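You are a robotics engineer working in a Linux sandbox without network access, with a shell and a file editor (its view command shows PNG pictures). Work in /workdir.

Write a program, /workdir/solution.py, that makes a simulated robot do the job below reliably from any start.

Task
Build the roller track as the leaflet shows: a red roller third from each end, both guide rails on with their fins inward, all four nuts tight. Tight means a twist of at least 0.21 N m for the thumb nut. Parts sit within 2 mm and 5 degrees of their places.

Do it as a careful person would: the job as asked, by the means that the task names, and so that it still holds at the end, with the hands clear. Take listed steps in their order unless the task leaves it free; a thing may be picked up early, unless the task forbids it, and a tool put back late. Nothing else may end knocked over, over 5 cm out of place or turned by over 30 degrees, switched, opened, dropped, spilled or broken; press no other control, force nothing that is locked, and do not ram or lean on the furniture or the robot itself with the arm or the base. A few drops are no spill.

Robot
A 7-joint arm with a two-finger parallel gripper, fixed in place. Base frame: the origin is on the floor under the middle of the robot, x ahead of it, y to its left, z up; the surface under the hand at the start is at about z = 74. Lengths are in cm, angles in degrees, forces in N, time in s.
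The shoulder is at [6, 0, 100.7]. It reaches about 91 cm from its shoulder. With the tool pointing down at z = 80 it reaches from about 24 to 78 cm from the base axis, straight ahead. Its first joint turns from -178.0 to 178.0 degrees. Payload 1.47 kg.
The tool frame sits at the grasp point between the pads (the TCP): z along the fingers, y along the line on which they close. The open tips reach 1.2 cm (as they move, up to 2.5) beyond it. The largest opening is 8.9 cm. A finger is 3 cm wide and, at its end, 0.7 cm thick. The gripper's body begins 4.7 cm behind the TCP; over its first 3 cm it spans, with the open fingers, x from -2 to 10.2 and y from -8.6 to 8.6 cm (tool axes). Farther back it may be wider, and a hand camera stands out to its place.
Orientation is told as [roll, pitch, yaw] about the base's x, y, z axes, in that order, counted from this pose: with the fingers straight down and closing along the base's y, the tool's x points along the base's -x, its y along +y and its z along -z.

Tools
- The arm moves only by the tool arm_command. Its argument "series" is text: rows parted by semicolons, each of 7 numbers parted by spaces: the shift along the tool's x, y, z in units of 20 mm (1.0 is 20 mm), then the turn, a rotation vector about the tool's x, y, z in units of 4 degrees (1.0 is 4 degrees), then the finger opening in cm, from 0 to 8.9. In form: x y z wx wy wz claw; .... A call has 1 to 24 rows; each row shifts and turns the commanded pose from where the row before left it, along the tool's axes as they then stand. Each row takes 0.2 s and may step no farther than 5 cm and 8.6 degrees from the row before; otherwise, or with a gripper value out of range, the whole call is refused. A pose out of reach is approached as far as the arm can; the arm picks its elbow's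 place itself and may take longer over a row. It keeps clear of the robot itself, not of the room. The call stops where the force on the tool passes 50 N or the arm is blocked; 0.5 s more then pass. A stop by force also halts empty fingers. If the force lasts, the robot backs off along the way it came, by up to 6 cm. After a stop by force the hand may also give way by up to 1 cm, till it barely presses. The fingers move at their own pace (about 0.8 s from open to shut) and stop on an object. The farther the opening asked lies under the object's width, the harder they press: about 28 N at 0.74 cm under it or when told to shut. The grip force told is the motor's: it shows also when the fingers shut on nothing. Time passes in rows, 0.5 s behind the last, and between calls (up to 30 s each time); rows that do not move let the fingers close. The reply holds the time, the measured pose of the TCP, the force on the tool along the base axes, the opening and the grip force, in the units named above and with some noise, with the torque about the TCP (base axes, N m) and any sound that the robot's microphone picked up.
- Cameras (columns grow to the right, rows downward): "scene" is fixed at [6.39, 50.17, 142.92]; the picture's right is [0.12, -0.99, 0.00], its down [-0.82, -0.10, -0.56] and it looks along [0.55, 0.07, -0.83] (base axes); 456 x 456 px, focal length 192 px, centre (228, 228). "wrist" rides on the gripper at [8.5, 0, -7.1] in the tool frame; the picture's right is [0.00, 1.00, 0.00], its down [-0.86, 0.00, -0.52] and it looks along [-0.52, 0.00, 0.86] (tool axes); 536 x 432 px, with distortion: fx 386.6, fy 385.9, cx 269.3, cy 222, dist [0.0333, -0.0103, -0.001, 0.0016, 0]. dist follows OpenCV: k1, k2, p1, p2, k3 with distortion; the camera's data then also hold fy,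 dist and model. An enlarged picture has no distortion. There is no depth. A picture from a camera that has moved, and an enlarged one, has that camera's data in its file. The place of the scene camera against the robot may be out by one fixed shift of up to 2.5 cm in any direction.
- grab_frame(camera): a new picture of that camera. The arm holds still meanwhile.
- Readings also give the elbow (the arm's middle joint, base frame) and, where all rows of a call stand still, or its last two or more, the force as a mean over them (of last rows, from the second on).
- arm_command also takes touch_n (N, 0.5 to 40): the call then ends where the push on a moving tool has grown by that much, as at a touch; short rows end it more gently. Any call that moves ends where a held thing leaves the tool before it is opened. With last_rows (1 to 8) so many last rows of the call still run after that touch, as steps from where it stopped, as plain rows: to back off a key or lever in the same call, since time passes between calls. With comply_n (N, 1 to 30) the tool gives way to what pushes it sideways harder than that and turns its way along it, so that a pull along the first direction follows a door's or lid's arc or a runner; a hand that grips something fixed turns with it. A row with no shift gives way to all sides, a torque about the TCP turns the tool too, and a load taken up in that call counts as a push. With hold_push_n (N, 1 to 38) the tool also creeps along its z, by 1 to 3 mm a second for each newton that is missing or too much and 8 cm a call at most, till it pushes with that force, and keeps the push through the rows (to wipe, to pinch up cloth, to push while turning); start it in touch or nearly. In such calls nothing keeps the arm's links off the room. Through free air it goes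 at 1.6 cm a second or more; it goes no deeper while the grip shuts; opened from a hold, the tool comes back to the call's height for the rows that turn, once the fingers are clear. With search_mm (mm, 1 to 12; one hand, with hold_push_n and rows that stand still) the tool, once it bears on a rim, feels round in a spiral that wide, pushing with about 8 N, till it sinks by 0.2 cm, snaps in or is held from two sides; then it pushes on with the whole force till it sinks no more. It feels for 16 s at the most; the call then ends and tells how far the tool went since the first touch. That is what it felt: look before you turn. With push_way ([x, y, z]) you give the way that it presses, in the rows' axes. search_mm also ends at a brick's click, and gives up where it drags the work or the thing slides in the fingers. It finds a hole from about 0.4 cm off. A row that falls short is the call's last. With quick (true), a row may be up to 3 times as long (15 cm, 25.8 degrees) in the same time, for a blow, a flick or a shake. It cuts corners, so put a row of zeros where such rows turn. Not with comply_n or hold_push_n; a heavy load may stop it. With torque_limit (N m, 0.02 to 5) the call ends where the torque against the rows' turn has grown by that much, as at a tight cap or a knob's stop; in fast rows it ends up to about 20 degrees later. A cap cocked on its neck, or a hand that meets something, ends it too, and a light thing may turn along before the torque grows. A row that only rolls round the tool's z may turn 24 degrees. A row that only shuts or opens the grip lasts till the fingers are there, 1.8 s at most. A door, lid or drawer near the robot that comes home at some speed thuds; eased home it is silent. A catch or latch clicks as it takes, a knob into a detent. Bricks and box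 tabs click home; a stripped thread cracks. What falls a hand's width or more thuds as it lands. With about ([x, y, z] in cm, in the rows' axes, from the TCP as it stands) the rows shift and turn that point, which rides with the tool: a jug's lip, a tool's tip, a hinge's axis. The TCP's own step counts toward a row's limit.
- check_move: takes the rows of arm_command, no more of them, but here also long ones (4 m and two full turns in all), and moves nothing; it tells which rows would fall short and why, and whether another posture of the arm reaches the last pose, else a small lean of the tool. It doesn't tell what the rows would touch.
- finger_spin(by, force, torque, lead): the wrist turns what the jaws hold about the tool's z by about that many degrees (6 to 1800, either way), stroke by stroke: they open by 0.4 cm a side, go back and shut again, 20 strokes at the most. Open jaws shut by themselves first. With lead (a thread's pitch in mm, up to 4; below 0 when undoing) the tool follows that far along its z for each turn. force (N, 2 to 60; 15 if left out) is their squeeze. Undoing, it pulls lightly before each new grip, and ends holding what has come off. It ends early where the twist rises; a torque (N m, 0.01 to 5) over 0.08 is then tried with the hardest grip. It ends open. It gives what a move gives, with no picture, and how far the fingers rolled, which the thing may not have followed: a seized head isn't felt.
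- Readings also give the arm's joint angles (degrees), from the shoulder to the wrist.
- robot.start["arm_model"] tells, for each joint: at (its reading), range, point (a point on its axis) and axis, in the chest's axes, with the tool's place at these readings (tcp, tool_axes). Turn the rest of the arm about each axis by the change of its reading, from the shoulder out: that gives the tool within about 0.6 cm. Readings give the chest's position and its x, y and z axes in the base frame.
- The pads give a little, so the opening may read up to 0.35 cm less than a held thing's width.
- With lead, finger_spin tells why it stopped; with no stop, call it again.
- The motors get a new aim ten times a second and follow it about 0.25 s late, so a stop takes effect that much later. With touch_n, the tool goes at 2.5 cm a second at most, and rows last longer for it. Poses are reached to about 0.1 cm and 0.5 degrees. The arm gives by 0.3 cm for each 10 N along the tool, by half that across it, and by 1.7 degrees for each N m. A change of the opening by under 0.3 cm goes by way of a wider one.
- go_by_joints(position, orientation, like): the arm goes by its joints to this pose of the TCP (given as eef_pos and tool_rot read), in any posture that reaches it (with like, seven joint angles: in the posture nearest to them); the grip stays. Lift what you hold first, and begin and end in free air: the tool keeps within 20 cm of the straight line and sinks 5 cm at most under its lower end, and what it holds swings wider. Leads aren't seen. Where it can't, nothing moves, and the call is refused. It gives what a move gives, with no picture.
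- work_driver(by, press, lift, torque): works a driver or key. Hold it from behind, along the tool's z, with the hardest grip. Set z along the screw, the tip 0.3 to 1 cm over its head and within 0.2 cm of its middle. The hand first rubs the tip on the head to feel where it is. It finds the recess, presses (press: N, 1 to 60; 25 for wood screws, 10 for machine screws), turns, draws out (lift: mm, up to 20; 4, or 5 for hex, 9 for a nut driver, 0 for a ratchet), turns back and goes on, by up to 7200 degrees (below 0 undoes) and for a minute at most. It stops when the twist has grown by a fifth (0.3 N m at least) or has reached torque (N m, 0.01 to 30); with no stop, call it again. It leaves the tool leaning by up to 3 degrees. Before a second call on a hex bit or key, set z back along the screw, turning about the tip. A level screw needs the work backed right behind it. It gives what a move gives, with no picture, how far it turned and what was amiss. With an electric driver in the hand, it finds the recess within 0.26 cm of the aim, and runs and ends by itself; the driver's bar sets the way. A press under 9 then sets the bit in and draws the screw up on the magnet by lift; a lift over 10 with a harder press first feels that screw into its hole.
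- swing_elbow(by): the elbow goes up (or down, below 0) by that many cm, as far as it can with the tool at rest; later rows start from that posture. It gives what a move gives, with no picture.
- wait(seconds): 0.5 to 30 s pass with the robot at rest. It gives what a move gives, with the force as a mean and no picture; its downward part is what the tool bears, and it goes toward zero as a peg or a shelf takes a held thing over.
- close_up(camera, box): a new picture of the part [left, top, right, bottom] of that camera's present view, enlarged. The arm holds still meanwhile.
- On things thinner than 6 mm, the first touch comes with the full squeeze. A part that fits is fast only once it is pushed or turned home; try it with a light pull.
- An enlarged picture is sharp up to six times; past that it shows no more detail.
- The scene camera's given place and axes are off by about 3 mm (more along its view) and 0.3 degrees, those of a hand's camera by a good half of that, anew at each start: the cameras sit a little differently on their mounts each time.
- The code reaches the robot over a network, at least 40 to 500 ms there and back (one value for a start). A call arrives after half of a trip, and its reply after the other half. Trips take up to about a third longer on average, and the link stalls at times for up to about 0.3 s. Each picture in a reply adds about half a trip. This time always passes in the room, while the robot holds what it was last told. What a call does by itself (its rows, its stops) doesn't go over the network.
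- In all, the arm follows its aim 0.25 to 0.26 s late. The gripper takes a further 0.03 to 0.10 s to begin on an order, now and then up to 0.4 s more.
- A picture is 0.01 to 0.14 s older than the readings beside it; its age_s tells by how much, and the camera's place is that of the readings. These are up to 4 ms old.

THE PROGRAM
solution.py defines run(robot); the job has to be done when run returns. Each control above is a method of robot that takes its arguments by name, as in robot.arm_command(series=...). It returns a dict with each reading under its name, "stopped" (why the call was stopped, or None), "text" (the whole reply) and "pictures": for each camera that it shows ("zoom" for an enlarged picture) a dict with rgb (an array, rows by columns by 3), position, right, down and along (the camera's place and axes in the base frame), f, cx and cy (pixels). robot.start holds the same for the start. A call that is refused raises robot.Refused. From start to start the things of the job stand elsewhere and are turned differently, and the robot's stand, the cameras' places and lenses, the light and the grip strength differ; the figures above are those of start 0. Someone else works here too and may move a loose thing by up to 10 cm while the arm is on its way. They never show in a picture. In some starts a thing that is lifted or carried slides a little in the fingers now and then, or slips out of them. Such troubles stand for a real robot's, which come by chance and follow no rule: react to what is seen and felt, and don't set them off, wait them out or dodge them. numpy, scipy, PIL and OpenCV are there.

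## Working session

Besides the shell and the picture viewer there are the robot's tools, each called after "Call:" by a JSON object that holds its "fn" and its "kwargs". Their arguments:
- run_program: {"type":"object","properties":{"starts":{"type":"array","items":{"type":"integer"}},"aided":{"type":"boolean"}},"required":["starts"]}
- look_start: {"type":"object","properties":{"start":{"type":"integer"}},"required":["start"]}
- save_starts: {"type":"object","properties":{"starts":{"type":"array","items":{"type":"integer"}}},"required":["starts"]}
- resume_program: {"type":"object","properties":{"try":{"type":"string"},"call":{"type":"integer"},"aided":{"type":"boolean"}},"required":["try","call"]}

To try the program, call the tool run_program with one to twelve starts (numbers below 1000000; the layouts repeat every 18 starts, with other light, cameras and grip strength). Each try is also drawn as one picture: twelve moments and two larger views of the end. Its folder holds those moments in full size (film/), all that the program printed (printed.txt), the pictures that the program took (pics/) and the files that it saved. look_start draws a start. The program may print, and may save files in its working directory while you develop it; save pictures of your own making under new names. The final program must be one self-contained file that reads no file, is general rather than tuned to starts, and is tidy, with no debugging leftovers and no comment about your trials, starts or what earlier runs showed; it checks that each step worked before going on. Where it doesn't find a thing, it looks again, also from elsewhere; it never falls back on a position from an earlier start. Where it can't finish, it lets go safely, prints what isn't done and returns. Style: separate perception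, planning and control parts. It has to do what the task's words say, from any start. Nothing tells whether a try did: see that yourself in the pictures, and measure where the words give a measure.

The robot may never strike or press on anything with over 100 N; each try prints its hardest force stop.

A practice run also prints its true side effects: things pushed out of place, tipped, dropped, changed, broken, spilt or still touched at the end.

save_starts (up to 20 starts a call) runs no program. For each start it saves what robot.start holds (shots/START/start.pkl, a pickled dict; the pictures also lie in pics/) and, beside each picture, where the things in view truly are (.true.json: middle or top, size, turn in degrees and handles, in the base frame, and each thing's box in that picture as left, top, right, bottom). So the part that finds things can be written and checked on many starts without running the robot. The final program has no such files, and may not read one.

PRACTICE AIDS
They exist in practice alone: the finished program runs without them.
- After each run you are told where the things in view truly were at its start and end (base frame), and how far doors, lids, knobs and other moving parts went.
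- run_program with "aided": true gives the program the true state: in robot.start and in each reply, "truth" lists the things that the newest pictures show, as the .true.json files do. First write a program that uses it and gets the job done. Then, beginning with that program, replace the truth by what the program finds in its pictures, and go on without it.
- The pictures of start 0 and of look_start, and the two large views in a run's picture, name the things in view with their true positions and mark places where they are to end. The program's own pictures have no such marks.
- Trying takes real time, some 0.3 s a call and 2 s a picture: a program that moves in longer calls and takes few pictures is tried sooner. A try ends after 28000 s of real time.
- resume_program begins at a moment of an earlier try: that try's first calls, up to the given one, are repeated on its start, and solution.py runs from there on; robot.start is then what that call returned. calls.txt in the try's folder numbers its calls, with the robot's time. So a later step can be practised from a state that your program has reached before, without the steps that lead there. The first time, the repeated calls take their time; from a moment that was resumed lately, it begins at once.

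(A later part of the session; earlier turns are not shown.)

```bash
cd /workdir/dev; ls -la . src; cat build.sh; cat src/p1_base.py src/p2_percep.py
```

```text
.:
total 12652
drwxr-xr-x 4 agent agent    4096 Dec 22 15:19 .
drwxr-xr-x 8 agent agent    4096 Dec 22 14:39 ..
-rw-r--r-- 1 agent agent    2896 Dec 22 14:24 ba0.py
-rwxr-xr-x 1 agent agent     173 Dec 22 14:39 build.sh
-rw-r--r-- 1 agent agent     176 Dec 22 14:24 c2.npy
-rw-r--r-- 1 agent agent    1377 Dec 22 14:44 common.py
-rw-r--r-- 1 agent agent    1771 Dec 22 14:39 devfoot.py
-rw-r--r-- 1 agent agent   17480 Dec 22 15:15 feat_b.npy
-rw-r--r-- 1 agent agent    9344 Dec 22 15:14 feat_n.npy
-rw-r--r-- 1 agent agent    3038 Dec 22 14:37 frames.pkl
-rw-r--r-- 1 agent agent     975 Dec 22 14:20 geo.py
-rw-r--r-- 1 agent agent    3059 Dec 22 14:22 lib0.py
-rw-r--r-- 1 agent agent 2847373 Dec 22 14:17 m_scene0.png
-rw-r--r-- 1 agent agent 2860287 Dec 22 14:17 m_scene1.png
-rw-r--r-- 1 agent agent 2779749 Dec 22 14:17 m_wrist0.png
-rw-r--r-- 1 agent agent 2749835 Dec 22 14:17 m_wrist1.png
-rw-r--r-- 1 agent agent     607 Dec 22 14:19 mm.py
-rw-r--r-- 1 agent agent    1213 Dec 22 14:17 mont.py
-rw-r--r-- 1 agent agent    1814 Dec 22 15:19 o1.txt
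-rw-r--r-- 1 agent agent    1962 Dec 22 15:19 o2.txt
-rw-r--r-- 1 agent agent    1356 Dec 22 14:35 ortho0.py
drwxr-xr-x 2 agent agent    4096 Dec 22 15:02 src
drwxr-xr-x 2 agent agent    4096 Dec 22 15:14 survey
-rw-r--r-- 1 agent agent    1736 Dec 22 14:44 t_cal.py
-rw-r--r-- 1 agent agent    2027 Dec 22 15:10 t_dim.py
-rw-r--r-- 1 agent agent    1843 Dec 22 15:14 t_feat.py
-rw-r--r-- 1 agent agent     538 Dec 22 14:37 t_frame.py
-rw-r--r-- 1 agent agent    2319 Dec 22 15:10 t_hand.py
-rw-r--r-- 1 agent agent    2107 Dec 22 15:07 t_parts.py
-rw-r--r-- 1 agent agent    1076 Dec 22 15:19 t_plan.py
-rw-r--r-- 1 agent agent    1248 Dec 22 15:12 t_scene.py
-rw-r--r-- 1 agent agent 1559103 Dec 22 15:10 v.png
-rw-r--r-- 1 agent agent    1429 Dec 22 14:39 x_cal.py
-rw-r--r-- 1 agent agent    3318 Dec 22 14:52 x_m.py
-rw-r--r-- 1 agent agent    1588 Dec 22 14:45 x_q.py

src:
total 68
drwxr-xr-x 2 agent agent  4096 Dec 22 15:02 .
drwxr-xr-x 4 agent agent  4096 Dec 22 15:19 ..
-rw-r--r-- 1 agent agent  5850 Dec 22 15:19 p1_base.py
-rw-r--r-- 1 agent agent 13261 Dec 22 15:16 p2_percep.py
-rw-r--r-- 1 agent agent 15778 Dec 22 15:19 p2b_parts.py
-rw-r--r-- 1 agent agent 13066 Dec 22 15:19 p3_plan.py
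-rw-r--r-- 1 agent agent  3410 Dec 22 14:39 p4_control.py
#!/bin/bash
# build.sh [experiment file] : core + experiment + recorder
cd /workdir/dev
cat src/p*.py $1 devfoot.py > ../solution.py && python3 -m py_compile ../solution.py
"""Builds the roller track: red rollers, black rollers, guide rails, thumb nuts.

Lengths are in cm, angles in degrees, forces in N.  A pose is a 4 x 4 matrix.
Every part has its own axes: x along its length, z up.
"""
from collections import namedtuple
from functools import lru_cache
from itertools import product

import cv2
import numpy as np
from scipy import fft
from scipy.spatial.transform import Rotation

# =============================================================================
# Dimensions
# =============================================================================

BENCH_Z = 74.0                     # first guess; measured along with the frame

# Frame: origin on the bench under its middle.
FRAME_HALF_LENGTH = 15.8
FRAME_TOP = 3.6
FRAME_FLOOR = 0.4
COMB_INNER, COMB_OUTER = 5.8, 6.5
WALL_INNER, WALL_OUTER = 6.75, 8.0
SLOT_X = (np.arange(10) - 4.5) * 2.6
SLOT_HALF_MOUTH = 0.64
RED_SLOTS = (2, 7)
SEAT_Z = 2.8                       # axis of a roller that lies in its slots
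STUD_X, STUD_Y, STUD_TOP = 14.5, 7.3, 5.0

# Roller: origin in its middle.
ROLLER_RADIUS = 0.7
ROLLER_HALF_BODY = 5.65
ROLLER_HALF_LENGTH = 6.45
ROLLER_CHAMFER = 0.15
PIN_RADIUS = 0.3
REST_Z = 1.6                       # axis of a roller that lies in a rest

# Rail: origin on the underside, midway between the holes; the fin is at +y.
RAIL_HALF_LENGTH = 15.8
RAIL_BACK, RAIL_FRONT = -0.9, 1.5
RAIL_THICKNESS = 0.45
RAIL_HOLE_RADIUS = 0.36
FIN_THICKNESS = 0.65
FIN_Y = RAIL_FRONT - FIN_THICKNESS / 2
FIN_TOP = 2.3
FIN_HALF_FOOT, FIN_HALF_TOP = 11.45, 9.9

# Thumb nut: origin in the middle of the underside.
NUT_RADIUS = 1.4
NUT_HEIGHT = 1.4
NUT_CHAMFER = 0.1
THREAD_PITCH_MM = 1.0

# Leaflet: a leaning board; origin in the middle of its foot, y towards its back.
LEAFLET_HALF_WIDTH, LEAFLET_HEIGHT, LEAFLET_LEAN = 21.0, 30.0, 27.0

# Hand.
OPEN = 8.9
FINGER_HALF_WIDTH = 1.5
FINGER_THICKNESS = 0.7
TIP = 2.5                          # how far nearly shut fingers reach past the TCP
HAND_DOWN = np.diag([-1.0, 1.0, -1.0])


# =============================================================================
# Geometry
# =============================================================================

def pose(position=(0, 0, 0), rotation=np.eye(3)):
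    matrix = np.eye(4)
    matrix[:3, :3], matrix[:3, 3] = rotation, position
    return matrix


def turn(axis, degrees):
    return Rotation.from_euler(axis, degrees, degrees=True).as_matrix()


def flat_pose(x, y, z, yaw):
    return pose((x, y, z), turn("z", yaw))


def small_pose(vector):
    """The pose of a shift (three numbers) and a rotation vector (three more)."""
    return pose(vector[:3], Rotation.from_rotvec(vector[3:], degrees=True).as_matrix())


def shifted(matrix, shift):
    """The pose moved along the base's axes."""
    return pose(shift) @ matrix


def raised(matrix, height):
    return shifted(matrix, (0, 0, height))


def apply(matrix, points):
    return np.asarray(points, float) @ matrix[:3, :3].T + matrix[:3, 3]


def inverse(matrix):
    return pose(-matrix[:3, :3].T @ matrix[:3, 3], matrix[:3, :3].T)


def rotation_vector(rotation):
    return Rotation.from_matrix(rotation).as_rotvec(degrees=True)


def between(a, b, share):
    """The pose that lies that share of the way from a to b."""
    spin = share * rotation_vector(a[:3, :3].T @ b[:3, :3])
    return shifted(a @ small_pose(np.r_[0, 0, 0, spin]), share * (b[:3, 3] - a[:3, 3]))


def heading(vector):
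    return np.degrees(np.arctan2(vector[1], vector[0]))


def wrap(degrees, period=360.0):
    return (degrees + period / 2) % period - period / 2


def spacing(a, b):
    """The level distance between two poses."""
    return np.linalg.norm(a[:2, 3] - b[:2, 3])


def box(xs, ys, zs):
    return np.array([(x, y, z) for x in xs for y in ys for z in zs], float)


def ring(radius, count=48):
    angles = np.arange(count) * 2 * np.pi / count
    return radius * np.c_[np.cos(angles), np.sin(angles)]


def turned(profile, axis):
    """Points on a solid of revolution, given (place along the axis, radius) pairs."""
    return np.vstack([np.insert(ring(radius, 32), axis, place, axis=1) for place, radius in profile])


def tilt(matrix):
    """How far the pose's z axis is from upright."""
    return np.degrees(np.arccos(np.clip(matrix[2, 2], -1, 1)))


class Block:
    """A placed box, grown all round by `rounding`."""

    def __init__(self, placement, xs, ys, zs, rounding=0.0):
        self.low, self.high = np.sort([xs, ys, zs], axis=1).T
        self.local, self.rounding = inverse(placement), rounding

    def distance(self, points):
        local = apply(self.local, points)
        beyond = np.maximum(self.low - local, local - self.high)
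        return np.linalg.norm(np.maximum(beyond, 0), axis=-1) + np.minimum(beyond.max(axis=-1), 0) - self.rounding

    def hides(self, points, eye):
        local = apply(self.local, points)
        way = apply(self.local, eye) - local + 1e-9
        first, last = (self.low - local) / way, (self.high - local) / way
        return np.minimum(first, last).max(axis=-1).clip(0.005) < np.maximum(first, last).min(axis=-1).clip(None, 1)


def tip_reach(gap):
    """How far the fingertips reach past the TCP at this opening."""
    return np.interp(gap, [0, 3.6, 5.0, 7.0, OPEN], [TIP, TIP - 0.03, 2.3, 1.85, 1.23])


def finger_solids(gap):
    """Convex pieces that enclose both fingers, in the tool's axes."""
    tip, solids = tip_reach(gap), []
    for side in (-1, 1):
        face = side * gap / 2
        solids += [box((-FINGER_HALF_WIDTH, FINGER_HALF_WIDTH), (face, face + side * FINGER_THICKNESS), (tip, tip - 3.9)),
                   box((-0.9, 0.9), (face + side * 0.3, face + side * 1.4), (tip - 1.3, tip - 4.5)),
                   box((-1.2, 1.2), (face + side * 0.3, face + side * 2.0), (tip - 3.4, tip - 5.5))]
    return solids


# =============================================================================
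# Perception
# =============================================================================

def camera_pose(picture):
    left, _, right = np.linalg.svd(np.array([picture["right"], picture["down"], picture["along"]], float).T)
    return pose(picture["position"], left @ right)


class View:
    """A picture of the hand camera, with the camera's pose and the hand's state."""

    def __init__(self, picture, camera, tool, gap):
        self.rgb = picture["rgb"].astype(np.float32)
        self.height, self.width = self.rgb.shape[:2]
        self.focal = np.array([picture["f"], picture.get("fy", picture["f"])], float)
        self.centre = np.array([picture["cx"], picture["cy"]], float)
        self.distortion = np.array(picture.get("dist", np.zeros(5)), float)
        self.camera, self.tool = camera, tool
        self.screens = []
        self.fingers = self.mask([apply(tool, solid) for solid in finger_solids(gap)], 4)
        self.light = np.percentile(self.rgb[self.fingers == 0, 1], 70)

    def mask(self, solids, margin):
        """The pixels that these convex solids cover, and a margin round them."""
        mask = np.zeros((self.height, self.width), np.uint8)
        for solid in solids:
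            cv2.fillConvexPoly(mask, cv2.convexHull(np.int32(np.round(self.project(solid)))), 1)
        return cv2.dilate(mask, np.ones((2 * margin + 1, 2 * margin + 1), np.uint8))

    def project(self, points, camera=None):
        local = apply(inverse(self.camera if camera is None else camera), points)
        depth = np.maximum(local[..., 2], 0.5)
        x, y = local[..., 0] / depth, local[..., 1] / depth
        k1, k2, p1, p2, k3 = self.distortion
        r2 = np.minimum(x * x + y * y, 2.0)
        gain = 1 + r2 * (k1 + r2 * (k2 + r2 * k3))
        bent = np.stack([x * gain + 2 * p1 * x * y + p2 * (r2 + 2 * x * x),
                         y * gain + 2 * p2 * x * y + p1 * (r2 + 2 * y * y)], axis=-1)
        return bent * self.focal + self.centre

    def sample(self, image, pixels):
        """The image's values at a two-dimensional array of pixel positions."""
        return cv2.remap(image, np.float32(pixels), None, cv2.INTER_LINEAR, borderValue=0)

    def sees(self, pixels):
        pixels = np.asarray(pixels)
        u, v = np.round(pixels[..., 0]).astype(int), np.round(pixels[..., 1]).astype(int)
        inside = (u >= 1) & (u < self.width - 1) & (v >= 1) & (v < self.height - 1)
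        return inside & (self.fingers[np.where(inside, v, 0), np.where(inside, u, 0)] == 0)

    def shows(self, points):
        """Which points are in the picture, with neither a finger nor one of the screens in front."""
        shown = self.sees(self.project(points))
        for screen in self.screens:
            shown &= ~screen.hides(points, self.camera[:3, 3])
        return shown

    def values(self, image, points):
        return self.sample(image, self.project(points)[None])[0]

    def eye(self, placement):
        """Where the camera is, in the axes of a placed model."""
        return apply(inverse(placement), self.camera[:3, 3])

    def brightness(self):
        return np.log(self.rgb.mean(axis=2) + 12)

    def darkness(self):
        """High on black and on red things."""
        return self.rgb[..., 1] / -self.light

    def colour(self, points):
        """Whether what is shown at these points is "red", "black" or neither."""
        points = points[self.shows(points)]
        if not len(points):
            return None
        red, green, _ = self.values(self.rgb, points).T
        if np.median((red + 12) / (green + 12)) > 1.5:
            return "red"
        return "black" if np.percentile(green, 75) < 0.6 * self.light else None

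    def yellowness(self):
        return (self.rgb[..., :2].min(axis=2) - self.rgb[..., 2]) / (self.rgb.max(axis=2) + 40)

    def whiteness(self):
        """High on what is paler than the bench, and level on all else."""
        palest = np.log(self.rgb.min(axis=2) + 12)
        return np.maximum(palest, np.percentile(palest[self.fingers == 0], 40))


class Plan:
    """A level grid in the base frame, on which views are redrawn as seen from above."""

    def __init__(self, low, high, z, cell):
        self.low, self.z, self.cell = np.array(low, float), z, cell
        xs, ys = (np.arange(a, b, cell) for a, b in zip(low, high))
        self.points = np.stack([*np.meshgrid(xs, ys), np.full((len(ys), len(xs)), z)], axis=-1)

    @classmethod
    def under(cls, views, z, cell, limit=60.0):
        """The grid that covers what these views show at height z."""
        corners = []
        for view in views:
            pixels = np.array([(u, v) for u in (0, view.width) for v in (0, view.height)])
            rays = np.c_[(pixels - view.centre) / view.focal, np.ones(4)] @ view.camera[:3, :3].T
            run = (view.camera[2, 3] - z) / np.maximum(-rays[:, 2:], 0.05) * rays[:, :2]
            corners += list(view.camera[:2, 3] + np.clip(run, -limit, limit))
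        return cls(np.min(corners, axis=0), np.max(corners, axis=0), z, cell)

    def redraw(self, view, image):
        """The image on the grid, and where the view shows the grid."""
        pixels = view.project(self.points)
        return view.sample(image, pixels), view.sees(pixels)

    def place(self, column, row):
        return self.low + self.cell * np.array([column, row])


# ---- Fitting models to edges -------------------------------------------------

Edges = namedtuple("Edges", "points tangents inward")
Edges.__doc__ = "Points on a model's edges, the edges' directions, and directions towards their marked side."
Fit = namedtuple("Fit", "values support error")
Fit.__doc__ = "Fitted values, the share of visible edge points that were found, and their spread in pixels."


def polygon_edges(polygons, step=0.25):
    """Edge points round level polygons whose corners run anticlockwise."""
    points, tangents = [], []
    for polygon in polygons:
        for a, b in zip(polygon, np.roll(polygon, -1, axis=0)):
            length = np.linalg.norm(b - a)
            count = max(1, round(length / step))
            shares = (np.arange(count) + 1) / (count + 1)
            points += list(a + shares[:, None] * (b - a))
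            tangents += [(b - a) / length] * count
    tangents = np.array(tangents)
    return Edges(np.array(points), tangents, np.cross((0, 0, 1), tangents))


def rectangle(x0, x1, y0, y1, z):
    (x0, x1), (y0, y1) = sorted((x0, x1)), sorted((y0, y1))
    return np.array([(x0, y0, z), (x1, y0, z), (x1, y1, z), (x0, y1, z)], float)


def find_edges(view, image, edges, placement, camera, reach, least):
    """Searches across the projected edges for steps at which the image rises towards the marked side.

    Returns the points found, their pixels, the edges' normals there, their weights, and how many were in view.
    """
    pixels, ahead, aside = (view.project(apply(placement, edges.points + 0.01 * way), camera)
                            for way in (0, edges.tangents, edges.inward))
    along = (ahead - pixels) / np.maximum(np.linalg.norm(ahead - pixels, axis=1, keepdims=True), 1e-9)
    normals = along[:, ::-1] * (-1, 1)
    normals *= np.sign(np.sum(normals * (aside - pixels), axis=1, keepdims=True))
    shown = view.shows(apply(placement, edges.points)) & view.sees(pixels + 3 * normals) & view.sees(pixels - 3 * normals)
    points, pixels, along, normals = edges.points[shown], pixels[shown], along[shown], normals[shown]
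    if not len(points):
        return points, pixels, normals, np.zeros(0), 0
    offsets = np.arange(-reach - 3, reach + 3.01, 0.5)
    line = pixels[:, None] + offsets[None, :, None] * normals[:, None]
    profile = np.mean([view.sample(image, line + k * along[:, None]) for k in (-1, 0, 1)], axis=0)
    taps = np.arange(-3, 3.01, 0.5)
    kernel = taps * np.exp(-taps ** 2 / 1.6)
    rise = cv2.filter2D(profile, -1, np.float32(2 * kernel / np.abs(kernel).sum())[None])
    peaks = (rise >= np.roll(rise, 1, axis=1)) & (rise > np.roll(rise, -1, axis=1))
    usable = peaks & (np.abs(offsets) <= reach) & view.sees(line - 2 * normals[:, None]) \
        & view.sees(line + 2 * normals[:, None])
    merit = np.where(usable, rise * np.exp(-(offsets / reach) ** 2), 0)
    rows, best = np.arange(len(points)), np.clip(merit.argmax(axis=1), 1, len(offsets) - 2)
    before, top, after = (rise[rows, best + k] for k in (-1, 0, 1))
    offset = offsets[best] + 0.25 * (before - after) / np.minimum(before - 2 * top + after, -1e-9)
    found = (merit.max(axis=1) > 0) & (top > least)
    weights = np.sqrt(np.minimum(top[found] / (4 * least), 1))
    return points[found], (pixels + offset[:, None] * normals)[found], normals[found], weights, len(points)


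def fit_edges(views, images, model, locate, spread, reaches, least, slack=1.2):
    """Fits a model to the edges in several views.

    model(view, placement) gives the model's Edges, and locate(values, view) its placement and the camera's pose.
    The values start at zero and are expected within `spread`; `reaches` are the search widths in pixels, by round.
    An edge must rise by `least`, and counts as found within `slack` pixels.
    """
    spread = np.array(spread, float)
    values = np.zeros(len(spread))
    for reach in np.maximum(reaches, slack + 0.3):
        matches = []
        for view, image in zip(views, images):
            placement, camera = locate(values, view)
            matches.append(find_edges(view, image, model(view, placement), placement, camera, reach, least))

        def misses(trial):
            result = []
            for view, (points, pixels, normals, weights, _) in zip(views, matches):
                placement, camera = locate(trial, view)
                result.append(weights * np.sum((view.project(apply(placement, points), camera) - pixels) * normals, 1))
            return np.concatenate(result)

        scale = max(slack / 2.4, reach / 5)
        for _ in range(6):
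            miss = misses(values)
            slopes = np.array([(misses(values + 1e-3 * unit) - miss) / 1e-3 for unit in np.eye(len(values))]).T
            trust = 1 / (1 + (miss / scale) ** 2) / scale ** 2
            values = values - np.linalg.solve(slopes.T @ (trust[:, None] * slopes) + np.diag(spread ** -2.0),
                                              slopes.T @ (trust * miss) + values / spread ** 2)
    miss = np.abs(misses(values))
    close = miss < slack
    error = float(np.sqrt(np.mean(miss[close] ** 2))) if close.any() else np.inf
    return Fit(values, close.sum() / max(sum(match[4] for match in matches), 20), error)


# ---- The frame ---------------------------------------------------------------

def frame_edges():
    """The outlines of the walls' and the teeth's top faces."""
    ends = np.r_[-FRAME_HALF_LENGTH, np.c_[SLOT_X - SLOT_HALF_MOUTH, SLOT_X + SLOT_HALF_MOUTH].ravel(),
                 FRAME_HALF_LENGTH].reshape(-1, 2)
    faces = []
    for side in (-1, 1):
        faces.append(rectangle(-FRAME_HALF_LENGTH, FRAME_HALF_LENGTH, side * WALL_INNER, side * WALL_OUTER, FRAME_TOP))
        faces += [rectangle(a, b, side * COMB_INNER, side * COMB_OUTER, FRAME_TOP) for a, b in ends]
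    return polygon_edges(faces)


def frame_candidates(views, count=4):
    """Poses at which the frame's outline best matches the edges seen at the height of its top."""
    plan = Plan.under(views, BENCH_Z + FRAME_TOP, 0.2)
    total, seen = 0, 0
    for view in views:
        image, shown = plan.redraw(view, view.brightness())
        shown = cv2.erode(np.uint8(shown), np.ones((5, 5), np.uint8))
        slope = cv2.Sobel(image, -1, 1, 0) + 1j * cv2.Sobel(image, -1, 0, 1)
        total, seen = total + shown * slope / (np.abs(slope) + 0.25), seen + shown
    field = fft.fft2(np.complex64(total / np.maximum(seen, 1)), [fft.next_fast_len(n + 90) for n in seen.shape])
    edges, matches = frame_edges(), []
    weights = np.where(np.abs(edges.tangents[:, 1]) > 0.5, 3.0, 1.0)
    for yaw in np.arange(0, 180, 1.5):
        rotation = turn("z", yaw)
        cells = np.round(edges.points @ rotation.T / plan.cell).astype(int)
        inward = edges.inward @ rotation.T
        pattern = np.zeros(field.shape, np.complex64)
        np.add.at(pattern, (cells[:, 1], cells[:, 0]), weights * (inward[:, 0] + 1j * inward[:, 1]))
        score = fft.ifft2(field * np.conj(fft.fft2(pattern))).real
        row, column = np.unravel_index(score.argmax(), score.shape)
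        matches.append((score[row, column], flat_pose(*plan.place(column, row), BENCH_Z, yaw)))
    return [match[1] for match in sorted(matches, key=lambda match: -match[0])[:count]]


def fit_frame(views, frame, reaches, mount_spread=1e-4):
    """Refines the frame's pose and, with views from several sides, the error of the camera's mount."""
    edges = frame_edges()

    def locate(values, view):
        return frame @ flat_pose(*values[:4]), view.camera @ small_pose(values[4:])

    fit = fit_edges(views, [view.brightness() for view in views], lambda view, placement: edges, locate,
                    [1, 1, 0.3, 3] + [mount_spread] * 6, reaches, 0.03)
    return locate(fit.values, views[0])[0], small_pose(fit.values[4:]), fit
```

```bash
cd /workdir/dev; cat src/p2b_parts.py
```

```text
# ---- The loose things --------------------------------------------------------

def outline(solids, covers, eye):
    """The edges of the outline that convex solids show to an eye above them, but for what `covers` hide."""
    def flatten(points):
        return np.float32(100 * (points[:, :2] - eye[:2]) / np.maximum(eye[2] - points[:, 2:], 0.5))

    step = 0.007 * max(eye[2], 8)
    hulls = [solid[cv2.convexHull(flatten(solid), returnPoints=False).ravel()] for solid in solids + covers]
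    pieces = []
    for hull in hulls[:len(solids)]:
        sides = np.roll(hull, -1, axis=0) - hull
        lengths = np.linalg.norm(sides, axis=1)
        ends = np.cumsum(lengths)
        runs = np.arange(step / 2, ends[-1], step)
        index = np.searchsorted(ends, runs)
        tangents = sides[index] / lengths[index, None]
        points = hull[index] + tangents * (runs - ends[index] + lengths[index])[:, None]
        bare = np.ones(len(points), bool)
        for other in (flatten(other) for other in hulls if other is not hull):
            bare &= [cv2.pointPolygonTest(other, tuple(map(float, spot)), True) < 0.02 for spot in flatten(points)]
        pieces.append((points[bare], tangents[bare], hull.mean(axis=0) - points[bare]))
    return Edges(*map(np.vstack, zip(*pieces)))


class Kind:
    """What a kind of thing looks like.

    `image` is high on it, by `contrast` at least.  The search looks for a rectangle of `half_size` round `centre`,
    with the thing's origin `rest_z` above the bench.  `solids` give its outline, and `ends` are the points that
    tell how far it is from a place.
    """
    covers = []
    flanks = (-1, 1)
    turns = (0,)
    rest_z = 0.0
    colour = body = None

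    def edges(self, view, placement):
        return outline(self.solids, self.covers, view.eye(placement))

    def coloured(self, view, placement):
        return self.colour is None or view.colour(apply(placement, self.body)) == self.colour

    def genuine(self, view, placement):
        """Whether the details are right, where an outline has been found."""
        return True


class Roller(Kind):
    image, contrast = staticmethod(View.darkness), 0.14
    half_size, centre, rest_z, yaws = (ROLLER_HALF_BODY, ROLLER_RADIUS), (0, 0, 0), REST_Z, range(0, 180, 5)
    spread = (1, 1, 1.0, 0, 6, 5)
    ends = box((-ROLLER_HALF_BODY, ROLLER_HALF_BODY), (0,), (0,))
    covers = [turned([(end * ROLLER_HALF_BODY, PIN_RADIUS + 0.08), (end * ROLLER_HALF_LENGTH, PIN_RADIUS + 0.08)], 0)
              for end in (-1, 1)]
    body = box(np.linspace(-5, 5, 21), (-0.3, 0, 0.3), (0,))

    def __init__(self, colour):
        self.name, self.colour = f"{colour} roller", colour
        radius = ROLLER_RADIUS - (0.022 if colour == "red" else 0.006)     # a glossy rim mirrors what lies round it
        self.solids = [turned([(end * (ROLLER_HALF_BODY - inset), radius - ROLLER_CHAMFER + inset)
                               for end in (-1, 1) for inset in (0, ROLLER_CHAMFER)], 0)]

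    def genuine(self, view, placement):
        """The body must end in paler pins."""
        image, steps = self.image(view), []
        for end in (-1, 1):
            body, pin = (apply(placement, box(end * np.array(xs), (-0.15, 0, 0.15), (z,)))
                         for xs, z in (((4.6, 5.0), 0.4), ((6.0, 6.15, 6.3), 0.25)))
            if view.shows(pin).all():
                steps.append(np.median(view.values(image, body)) - np.percentile(view.values(image, pin), 30))
        return bool(steps) and min(steps) > 0.06 and max(steps) > self.contrast

    def blocks(self, placement):
        return [Block(placement, (-5.75, 5.75), (0, 0), (0, 0), ROLLER_RADIUS)]


class Rail(Kind):
    name = "rail"
    image, contrast = staticmethod(View.yellowness), 0.16
    half_size, centre, yaws = (RAIL_HALF_LENGTH, 1.2), (0, 0.3, RAIL_THICKNESS), range(0, 180, 3)
    turns = (0, 180)
    spread = (1, 1, 1.5, 3, 3, 3)
    ends = box((-STUD_X, STUD_X), (0, RAIL_FRONT), (0,))
    solids = [box((-RAIL_HALF_LENGTH, RAIL_HALF_LENGTH), (RAIL_BACK, RAIL_FRONT), (0, RAIL_THICKNESS)),
              np.vstack([box((-half, half), (RAIL_FRONT - FIN_THICKNESS, RAIL_FRONT), (z,))
                         for half, z in ((FIN_HALF_FOOT, RAIL_THICKNESS), (FIN_HALF_TOP, FIN_TOP))])]

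    def edges(self, view, placement):
        pieces, outward = [super().edges(view, placement)], np.c_[ring(1, 24), np.zeros(24)]
        for x in (-STUD_X, STUD_X):
            rim = (x, 0, 0) + RAIL_HOLE_RADIUS * outward
            rim[:, 2] = np.where(outward @ (view.eye(placement) - (x, 0, 0)) > 0, RAIL_THICKNESS, 0)
            pieces.append((rim, np.cross((0, 0, 1), outward), outward))
        return Edges(*map(np.vstack, zip(*pieces)))

    def blocks(self, placement):
        return [Block(placement, (-RAIL_HALF_LENGTH, RAIL_HALF_LENGTH), (RAIL_BACK, RAIL_FRONT), (0, RAIL_THICKNESS)),
                Block(placement, (-FIN_HALF_FOOT, FIN_HALF_FOOT), (RAIL_FRONT - FIN_THICKNESS, RAIL_FRONT), (0, FIN_TOP))]


class Nut(Kind):
    name = "nut"
    image, contrast = staticmethod(View.darkness), 0.14
    half_size, centre, yaws = (NUT_RADIUS, NUT_RADIUS), (0, 0, NUT_HEIGHT / 2), (0,)
    spread = (1, 1, 1.0, 6, 6, 0)
    ends = np.array([centre], float)
    solids = [turned([(0, NUT_RADIUS - 0.13), (NUT_CHAMFER, NUT_RADIUS - 0.07),
                      (NUT_HEIGHT - NUT_CHAMFER, NUT_RADIUS - 0.03), (NUT_HEIGHT, NUT_RADIUS - NUT_CHAMFER)], 2)]
    colour, body = "black", turned([(NUT_HEIGHT, 0.85)], 2)

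    def genuine(self, view, placement):
        """The top must be in view and, if it is near enough to tell, have a hole in it."""
        face, middle = apply(placement, self.body), apply(placement, turned([(NUT_HEIGHT, r) for r in (0.1, 0.25, 0.4)], 2))
        steps = view.values(view.brightness(), middle) - np.median(view.values(view.brightness(), face))
        return view.shows(face).all() and (np.linalg.norm(view.eye(placement)) > 32 or np.abs(steps).max() > 0.12)

    def blocks(self, placement):
        return [Block(placement, (-0.6, 0.6), (-0.6, 0.6), (0.65, 0.65), 0.75)]


class Leaflet(Kind):
    name = "leaflet"
    image, contrast = staticmethod(View.whiteness), 0.06
    half_size, centre, yaws = (LEAFLET_HALF_WIDTH, 0.7), (0, 0.7, 0), range(0, 360, 3)
    flanks = (-1,)
    spread = (3, 1, 0, 2, 0, 3)
    leaning = pose(rotation=turn("x", -LEAFLET_LEAN))
    solids = [apply(leaning, box((-LEAFLET_HALF_WIDTH, LEAFLET_HALF_WIDTH), (0, 0.1), (0, LEAFLET_HEIGHT)))]

    def edges(self, view, placement):
        face = rectangle(-LEAFLET_HALF_WIDTH, LEAFLET_HALF_WIDTH, 0.2, LEAFLET_HEIGHT, 0)
        return Edges(*(vectors @ turn("x", 90 - LEAFLET_LEAN).T for vectors in polygon_edges([face])))

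    def blocks(self, placement):
        width = (-LEAFLET_HALF_WIDTH, LEAFLET_HALF_WIDTH)
        return [Block(placement @ self.leaning, width, (0, 1), (0, LEAFLET_HEIGHT)),
                Block(placement, width, (6, 20), (0, 11))]


RED_ROLLER, BLACK_ROLLER = Roller("red"), Roller("black")
RAIL, NUT, LEAFLET = Rail(), Nut(), Leaflet()
ROLLERS = (RED_ROLLER, BLACK_ROLLER)

Part = namedtuple("Part", "kind pose shown")
Part.__doc__ = "A part where it was last seen, with the share of its outline that was in view."
Place = namedtuple("Place", "kind pose name")
Place.__doc__ = "Where a part is to go."


def search(kind, view, bench):
    """Rough poses at which a patch of the kind's size stands out from what lies beside it."""
    plan = Plan.under([view], bench + kind.rest_z + kind.centre[2], 0.2)
    image, shown = plan.redraw(view, kind.image(view))
    image[~shown] = np.median(image[shown])
    length, width = kind.half_size
    ticks = np.arange(-int(length / plan.cell) - 8, int(length / plan.cell) + 9) * plan.cell
    grid, scores = np.stack(np.meshgrid(ticks, ticks), axis=-1), []
    for yaw in kind.yaws:
        along, across = np.moveaxis(grid @ turn("z", yaw)[:2, :2], -1, 0)
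        beyond = np.maximum(np.abs(along) - length, np.abs(across) - width)
        inner, flanks = beyond < -0.15, [(beyond > 0.1) & (beyond < 0.8) & (side * across > 0) for side in kind.flanks]
        scores.append(np.min([cv2.filter2D(image, -1, np.float32(inner / inner.sum() - flank / flank.sum()))
                              for flank in flanks], axis=0))
    best, choice, poses = np.max(scores, axis=0) * shown, np.argmax(scores, axis=0), []
    while best.max() > kind.contrast and len(poses) < 24:
        row, column = np.unravel_index(best.argmax(), best.shape)
        found = flat_pose(*plan.place(column, row), plan.z, kind.yaws[choice[row, column]])
        local = np.abs(apply(inverse(found), plan.points))
        best[(local[..., 0] < 1.6 * length) & (local[..., 1] < 2 * width + 0.2)] = 0
        poses.append(found)
    return poses


def fit_part(kind, views, guesses, spread=None, reaches=(12, 6, 3, 1.5)):
    """Refines the best of several guesses at a pose, which may be off by `spread` along and about its own axes."""
    images, results = [kind.image(view) for view in views], []
    spread = np.maximum(kind.spread if spread is None else spread, 1e-4)
    slack = 1.0 + 0.04 * views[-1].focal[0] / np.linalg.norm(views[-1].eye(guesses[0])[1:])
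    for guess in guesses:
        fit = fit_edges(views, images, kind.edges, lambda values, view: (guess @ small_pose(values), view.camera),
                        spread, reaches, kind.contrast / 4, slack)
        results.append((guess @ small_pose(fit.values), fit))
    return max(results, key=lambda result: result[1].support)


def share_shown(kind, view, placement):
    return view.shows(apply(placement, kind.edges(view, placement).points)).mean()


def deviation(kind, a, b):
    """How far apart two poses put a part, at the most; a roller may be either way round."""
    ends, others = apply(a, kind.ends), apply(b, kind.ends)
    ways = (others, others[::-1]) if kind in ROLLERS else (others,)
    return min(np.linalg.norm(ends - way, axis=1).max() for way in ways)


def find_leaflet(views, frame):
    """The pose of the leaflet that stands behind the frame, if the first view shows its foot."""
    guesses = [rough @ pose(-np.array(LEAFLET.centre)) for rough in search(LEAFLET, views[0], frame[2, 3])
               if apply(inverse(frame), rough[:3, 3])[1] > WALL_OUTER + 4 and rough[:3, 1] @ frame[:3, 1] > 0.5]
    if not guesses:
        return None
    placement, fit = fit_part(LEAFLET, views, [guesses[0] @ pose((x, 0, 0)) for x in (-4, -2, 0, 2, 4)])
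    return placement if fit.support > 0.4 else None


def free_bench(view, part, bench):
    """A function that tells how far points are from the nearest thing, other than this part, on the bare bench."""
    plan = Plan.under([view], bench, 0.15, limit=30)
    image, shown = plan.redraw(view, np.log(cv2.GaussianBlur(view.rgb, (0, 0), 1.0) + 12))
    own = plan.redraw(view, view.mask([apply(part.pose, solid) for solid in part.kind.solids], 3))[0]
    near, round_it = (cv2.dilate(own, cv2.getStructuringElement(cv2.MORPH_ELLIPSE, (size, size))) > 0 for size in (7, 17))
    slope = np.hypot(cv2.Sobel(image, -1, 1, 0), cv2.Sobel(image, -1, 0, 1)).max(axis=2) / (8 * plan.cell)
    bare = (shown & (slope < 0.16)) | near
    count, labels = cv2.connectedComponents(np.uint8(bare), connectivity=4)
    mine = np.isin(labels, np.unique(labels[own > 0])) & bare
    room = cv2.distanceTransform(np.uint8(mine), cv2.DIST_L2, 5) * plan.cell

    def distance(points):
        return cv2.remap(room, np.float32((points[None, :, :2] - plan.low) / plan.cell), None, cv2.INTER_LINEAR)[0]

    return distance


# ---- What is known of the bench ----------------------------------------------

class Scene:
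    """The frame, the leaflet, the loose parts where they were last seen, and the places that are filled."""

    def __init__(self, frame):
        self.frame, self.bench = frame, frame[2, 3]
        self.leaflet = None
        self.parts, self.filled = [], []

    def walls(self, top=FRAME_TOP):
        return [Block(self.frame, (-FRAME_HALF_LENGTH, FRAME_HALF_LENGTH), (side * COMB_INNER, side * WALL_OUTER), (0, top))
                for side in (-1, 1)]

    def board(self):
        return [] if self.leaflet is None else LEAFLET.blocks(self.leaflet)

    def screens(self):
        return self.walls(FRAME_TOP - 0.2) + self.board()

    def obstacles(self, but=None):
        blocks = self.walls() + self.board()
        blocks += [Block(self.frame, (x, x), (y, y), (0, STUD_TOP - 0.3), 0.3)
                   for x in (-STUD_X, STUD_X) for y in (-STUD_Y, STUD_Y)]
        blocks.append(Block(self.frame, (-FRAME_HALF_LENGTH, FRAME_HALF_LENGTH), (-COMB_INNER, COMB_INNER), (0, FRAME_FLOOR)))
        for thing in self.parts + self.filled:
            if thing is not but:
                blocks += thing.kind.blocks(thing.pose)
        return blocks

    def over_frame(self, point):
        x, y, _ = np.abs(apply(inverse(self.frame), point))
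        return x < FRAME_HALF_LENGTH and y < WALL_OUTER

    def loose(self, kind):
        return [part for part in self.parts if part.kind is kind]

    def forget(self, part):
        self.parts = [other for other in self.parts if other is not part]

    def replace(self, part, placement):
        self.forget(part)
        self.parts.append(part._replace(pose=placement))
        return self.parts[-1]

    def update(self, view, kinds):
        """Takes in what the view shows of these kinds, and drops what it ought to show but does not."""
        for kind in kinds:
            for old in self.loose(kind):
                if share_shown(kind, view, old.pose) > 0.9:
                    self.forget(old)
            for new in self._sightings(kind, view):
                twins = [old for old in self.loose(kind) if self._coincide(old, new)]
                if all(old.shown <= new.shown + 0.1 for old in twins) \
                        and not any(self._coincide(place, new) for place in self.filled if place.kind is kind):
                    for old in twins:
                        self.forget(old)
                    self.parts.append(new)

    @staticmethod
    def _coincide(a, b):
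        middle = apply(b.pose, b.kind.centre)
        return abs(a.pose[:3, 0] @ b.pose[:3, 0]) > 0.97 * (a.kind is not NUT) \
            and min(block.distance(middle) for block in a.kind.blocks(a.pose)) < 0.4

    def _sightings(self, kind, view):
        """The parts of a kind that the view shows, lying on the bench, in a rest or on the frame."""
        eye = view.camera[:3, 3]
        for rough in search(kind, view, self.bench):
            higher = shifted(rough, (eye - rough[:3, 3]) * (FRAME_TOP - kind.rest_z / 2) / (eye[2] - rough[2, 3]))
            levels = [rough, higher] if self.over_frame(higher[:3, 3]) else [rough]
            guesses = [level @ flat_pose(0, 0, 0, yaw) @ pose(-np.array(kind.centre)) for level in levels for yaw in kind.turns]
            guesses = [guess for guess in guesses if share_shown(kind, view, guess) > 0.3]
            if not guesses:
                continue
            placement, fit = fit_part(kind, [view], guesses, np.array(kind.spread) * (1, 1, 0, 0, 0, 1))
            if not kind.coloured(view, placement):
                continue
            if kind is not NUT and not (fit.support > 0.85 and kind.genuine(view, placement)):
                other, better = fit_part(kind, [view], guesses)
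                if better.support > fit.support - 0.02 and abs(other[2, 3] - self.bench - 3) < 4:
                    placement, fit = other, better
            shown = share_shown(kind, view, placement)
            if fit.support > 0.72 and shown > 0.4 and kind.coloured(view, placement) and kind.genuine(view, placement):
                yield Part(kind, placement, shown)
```

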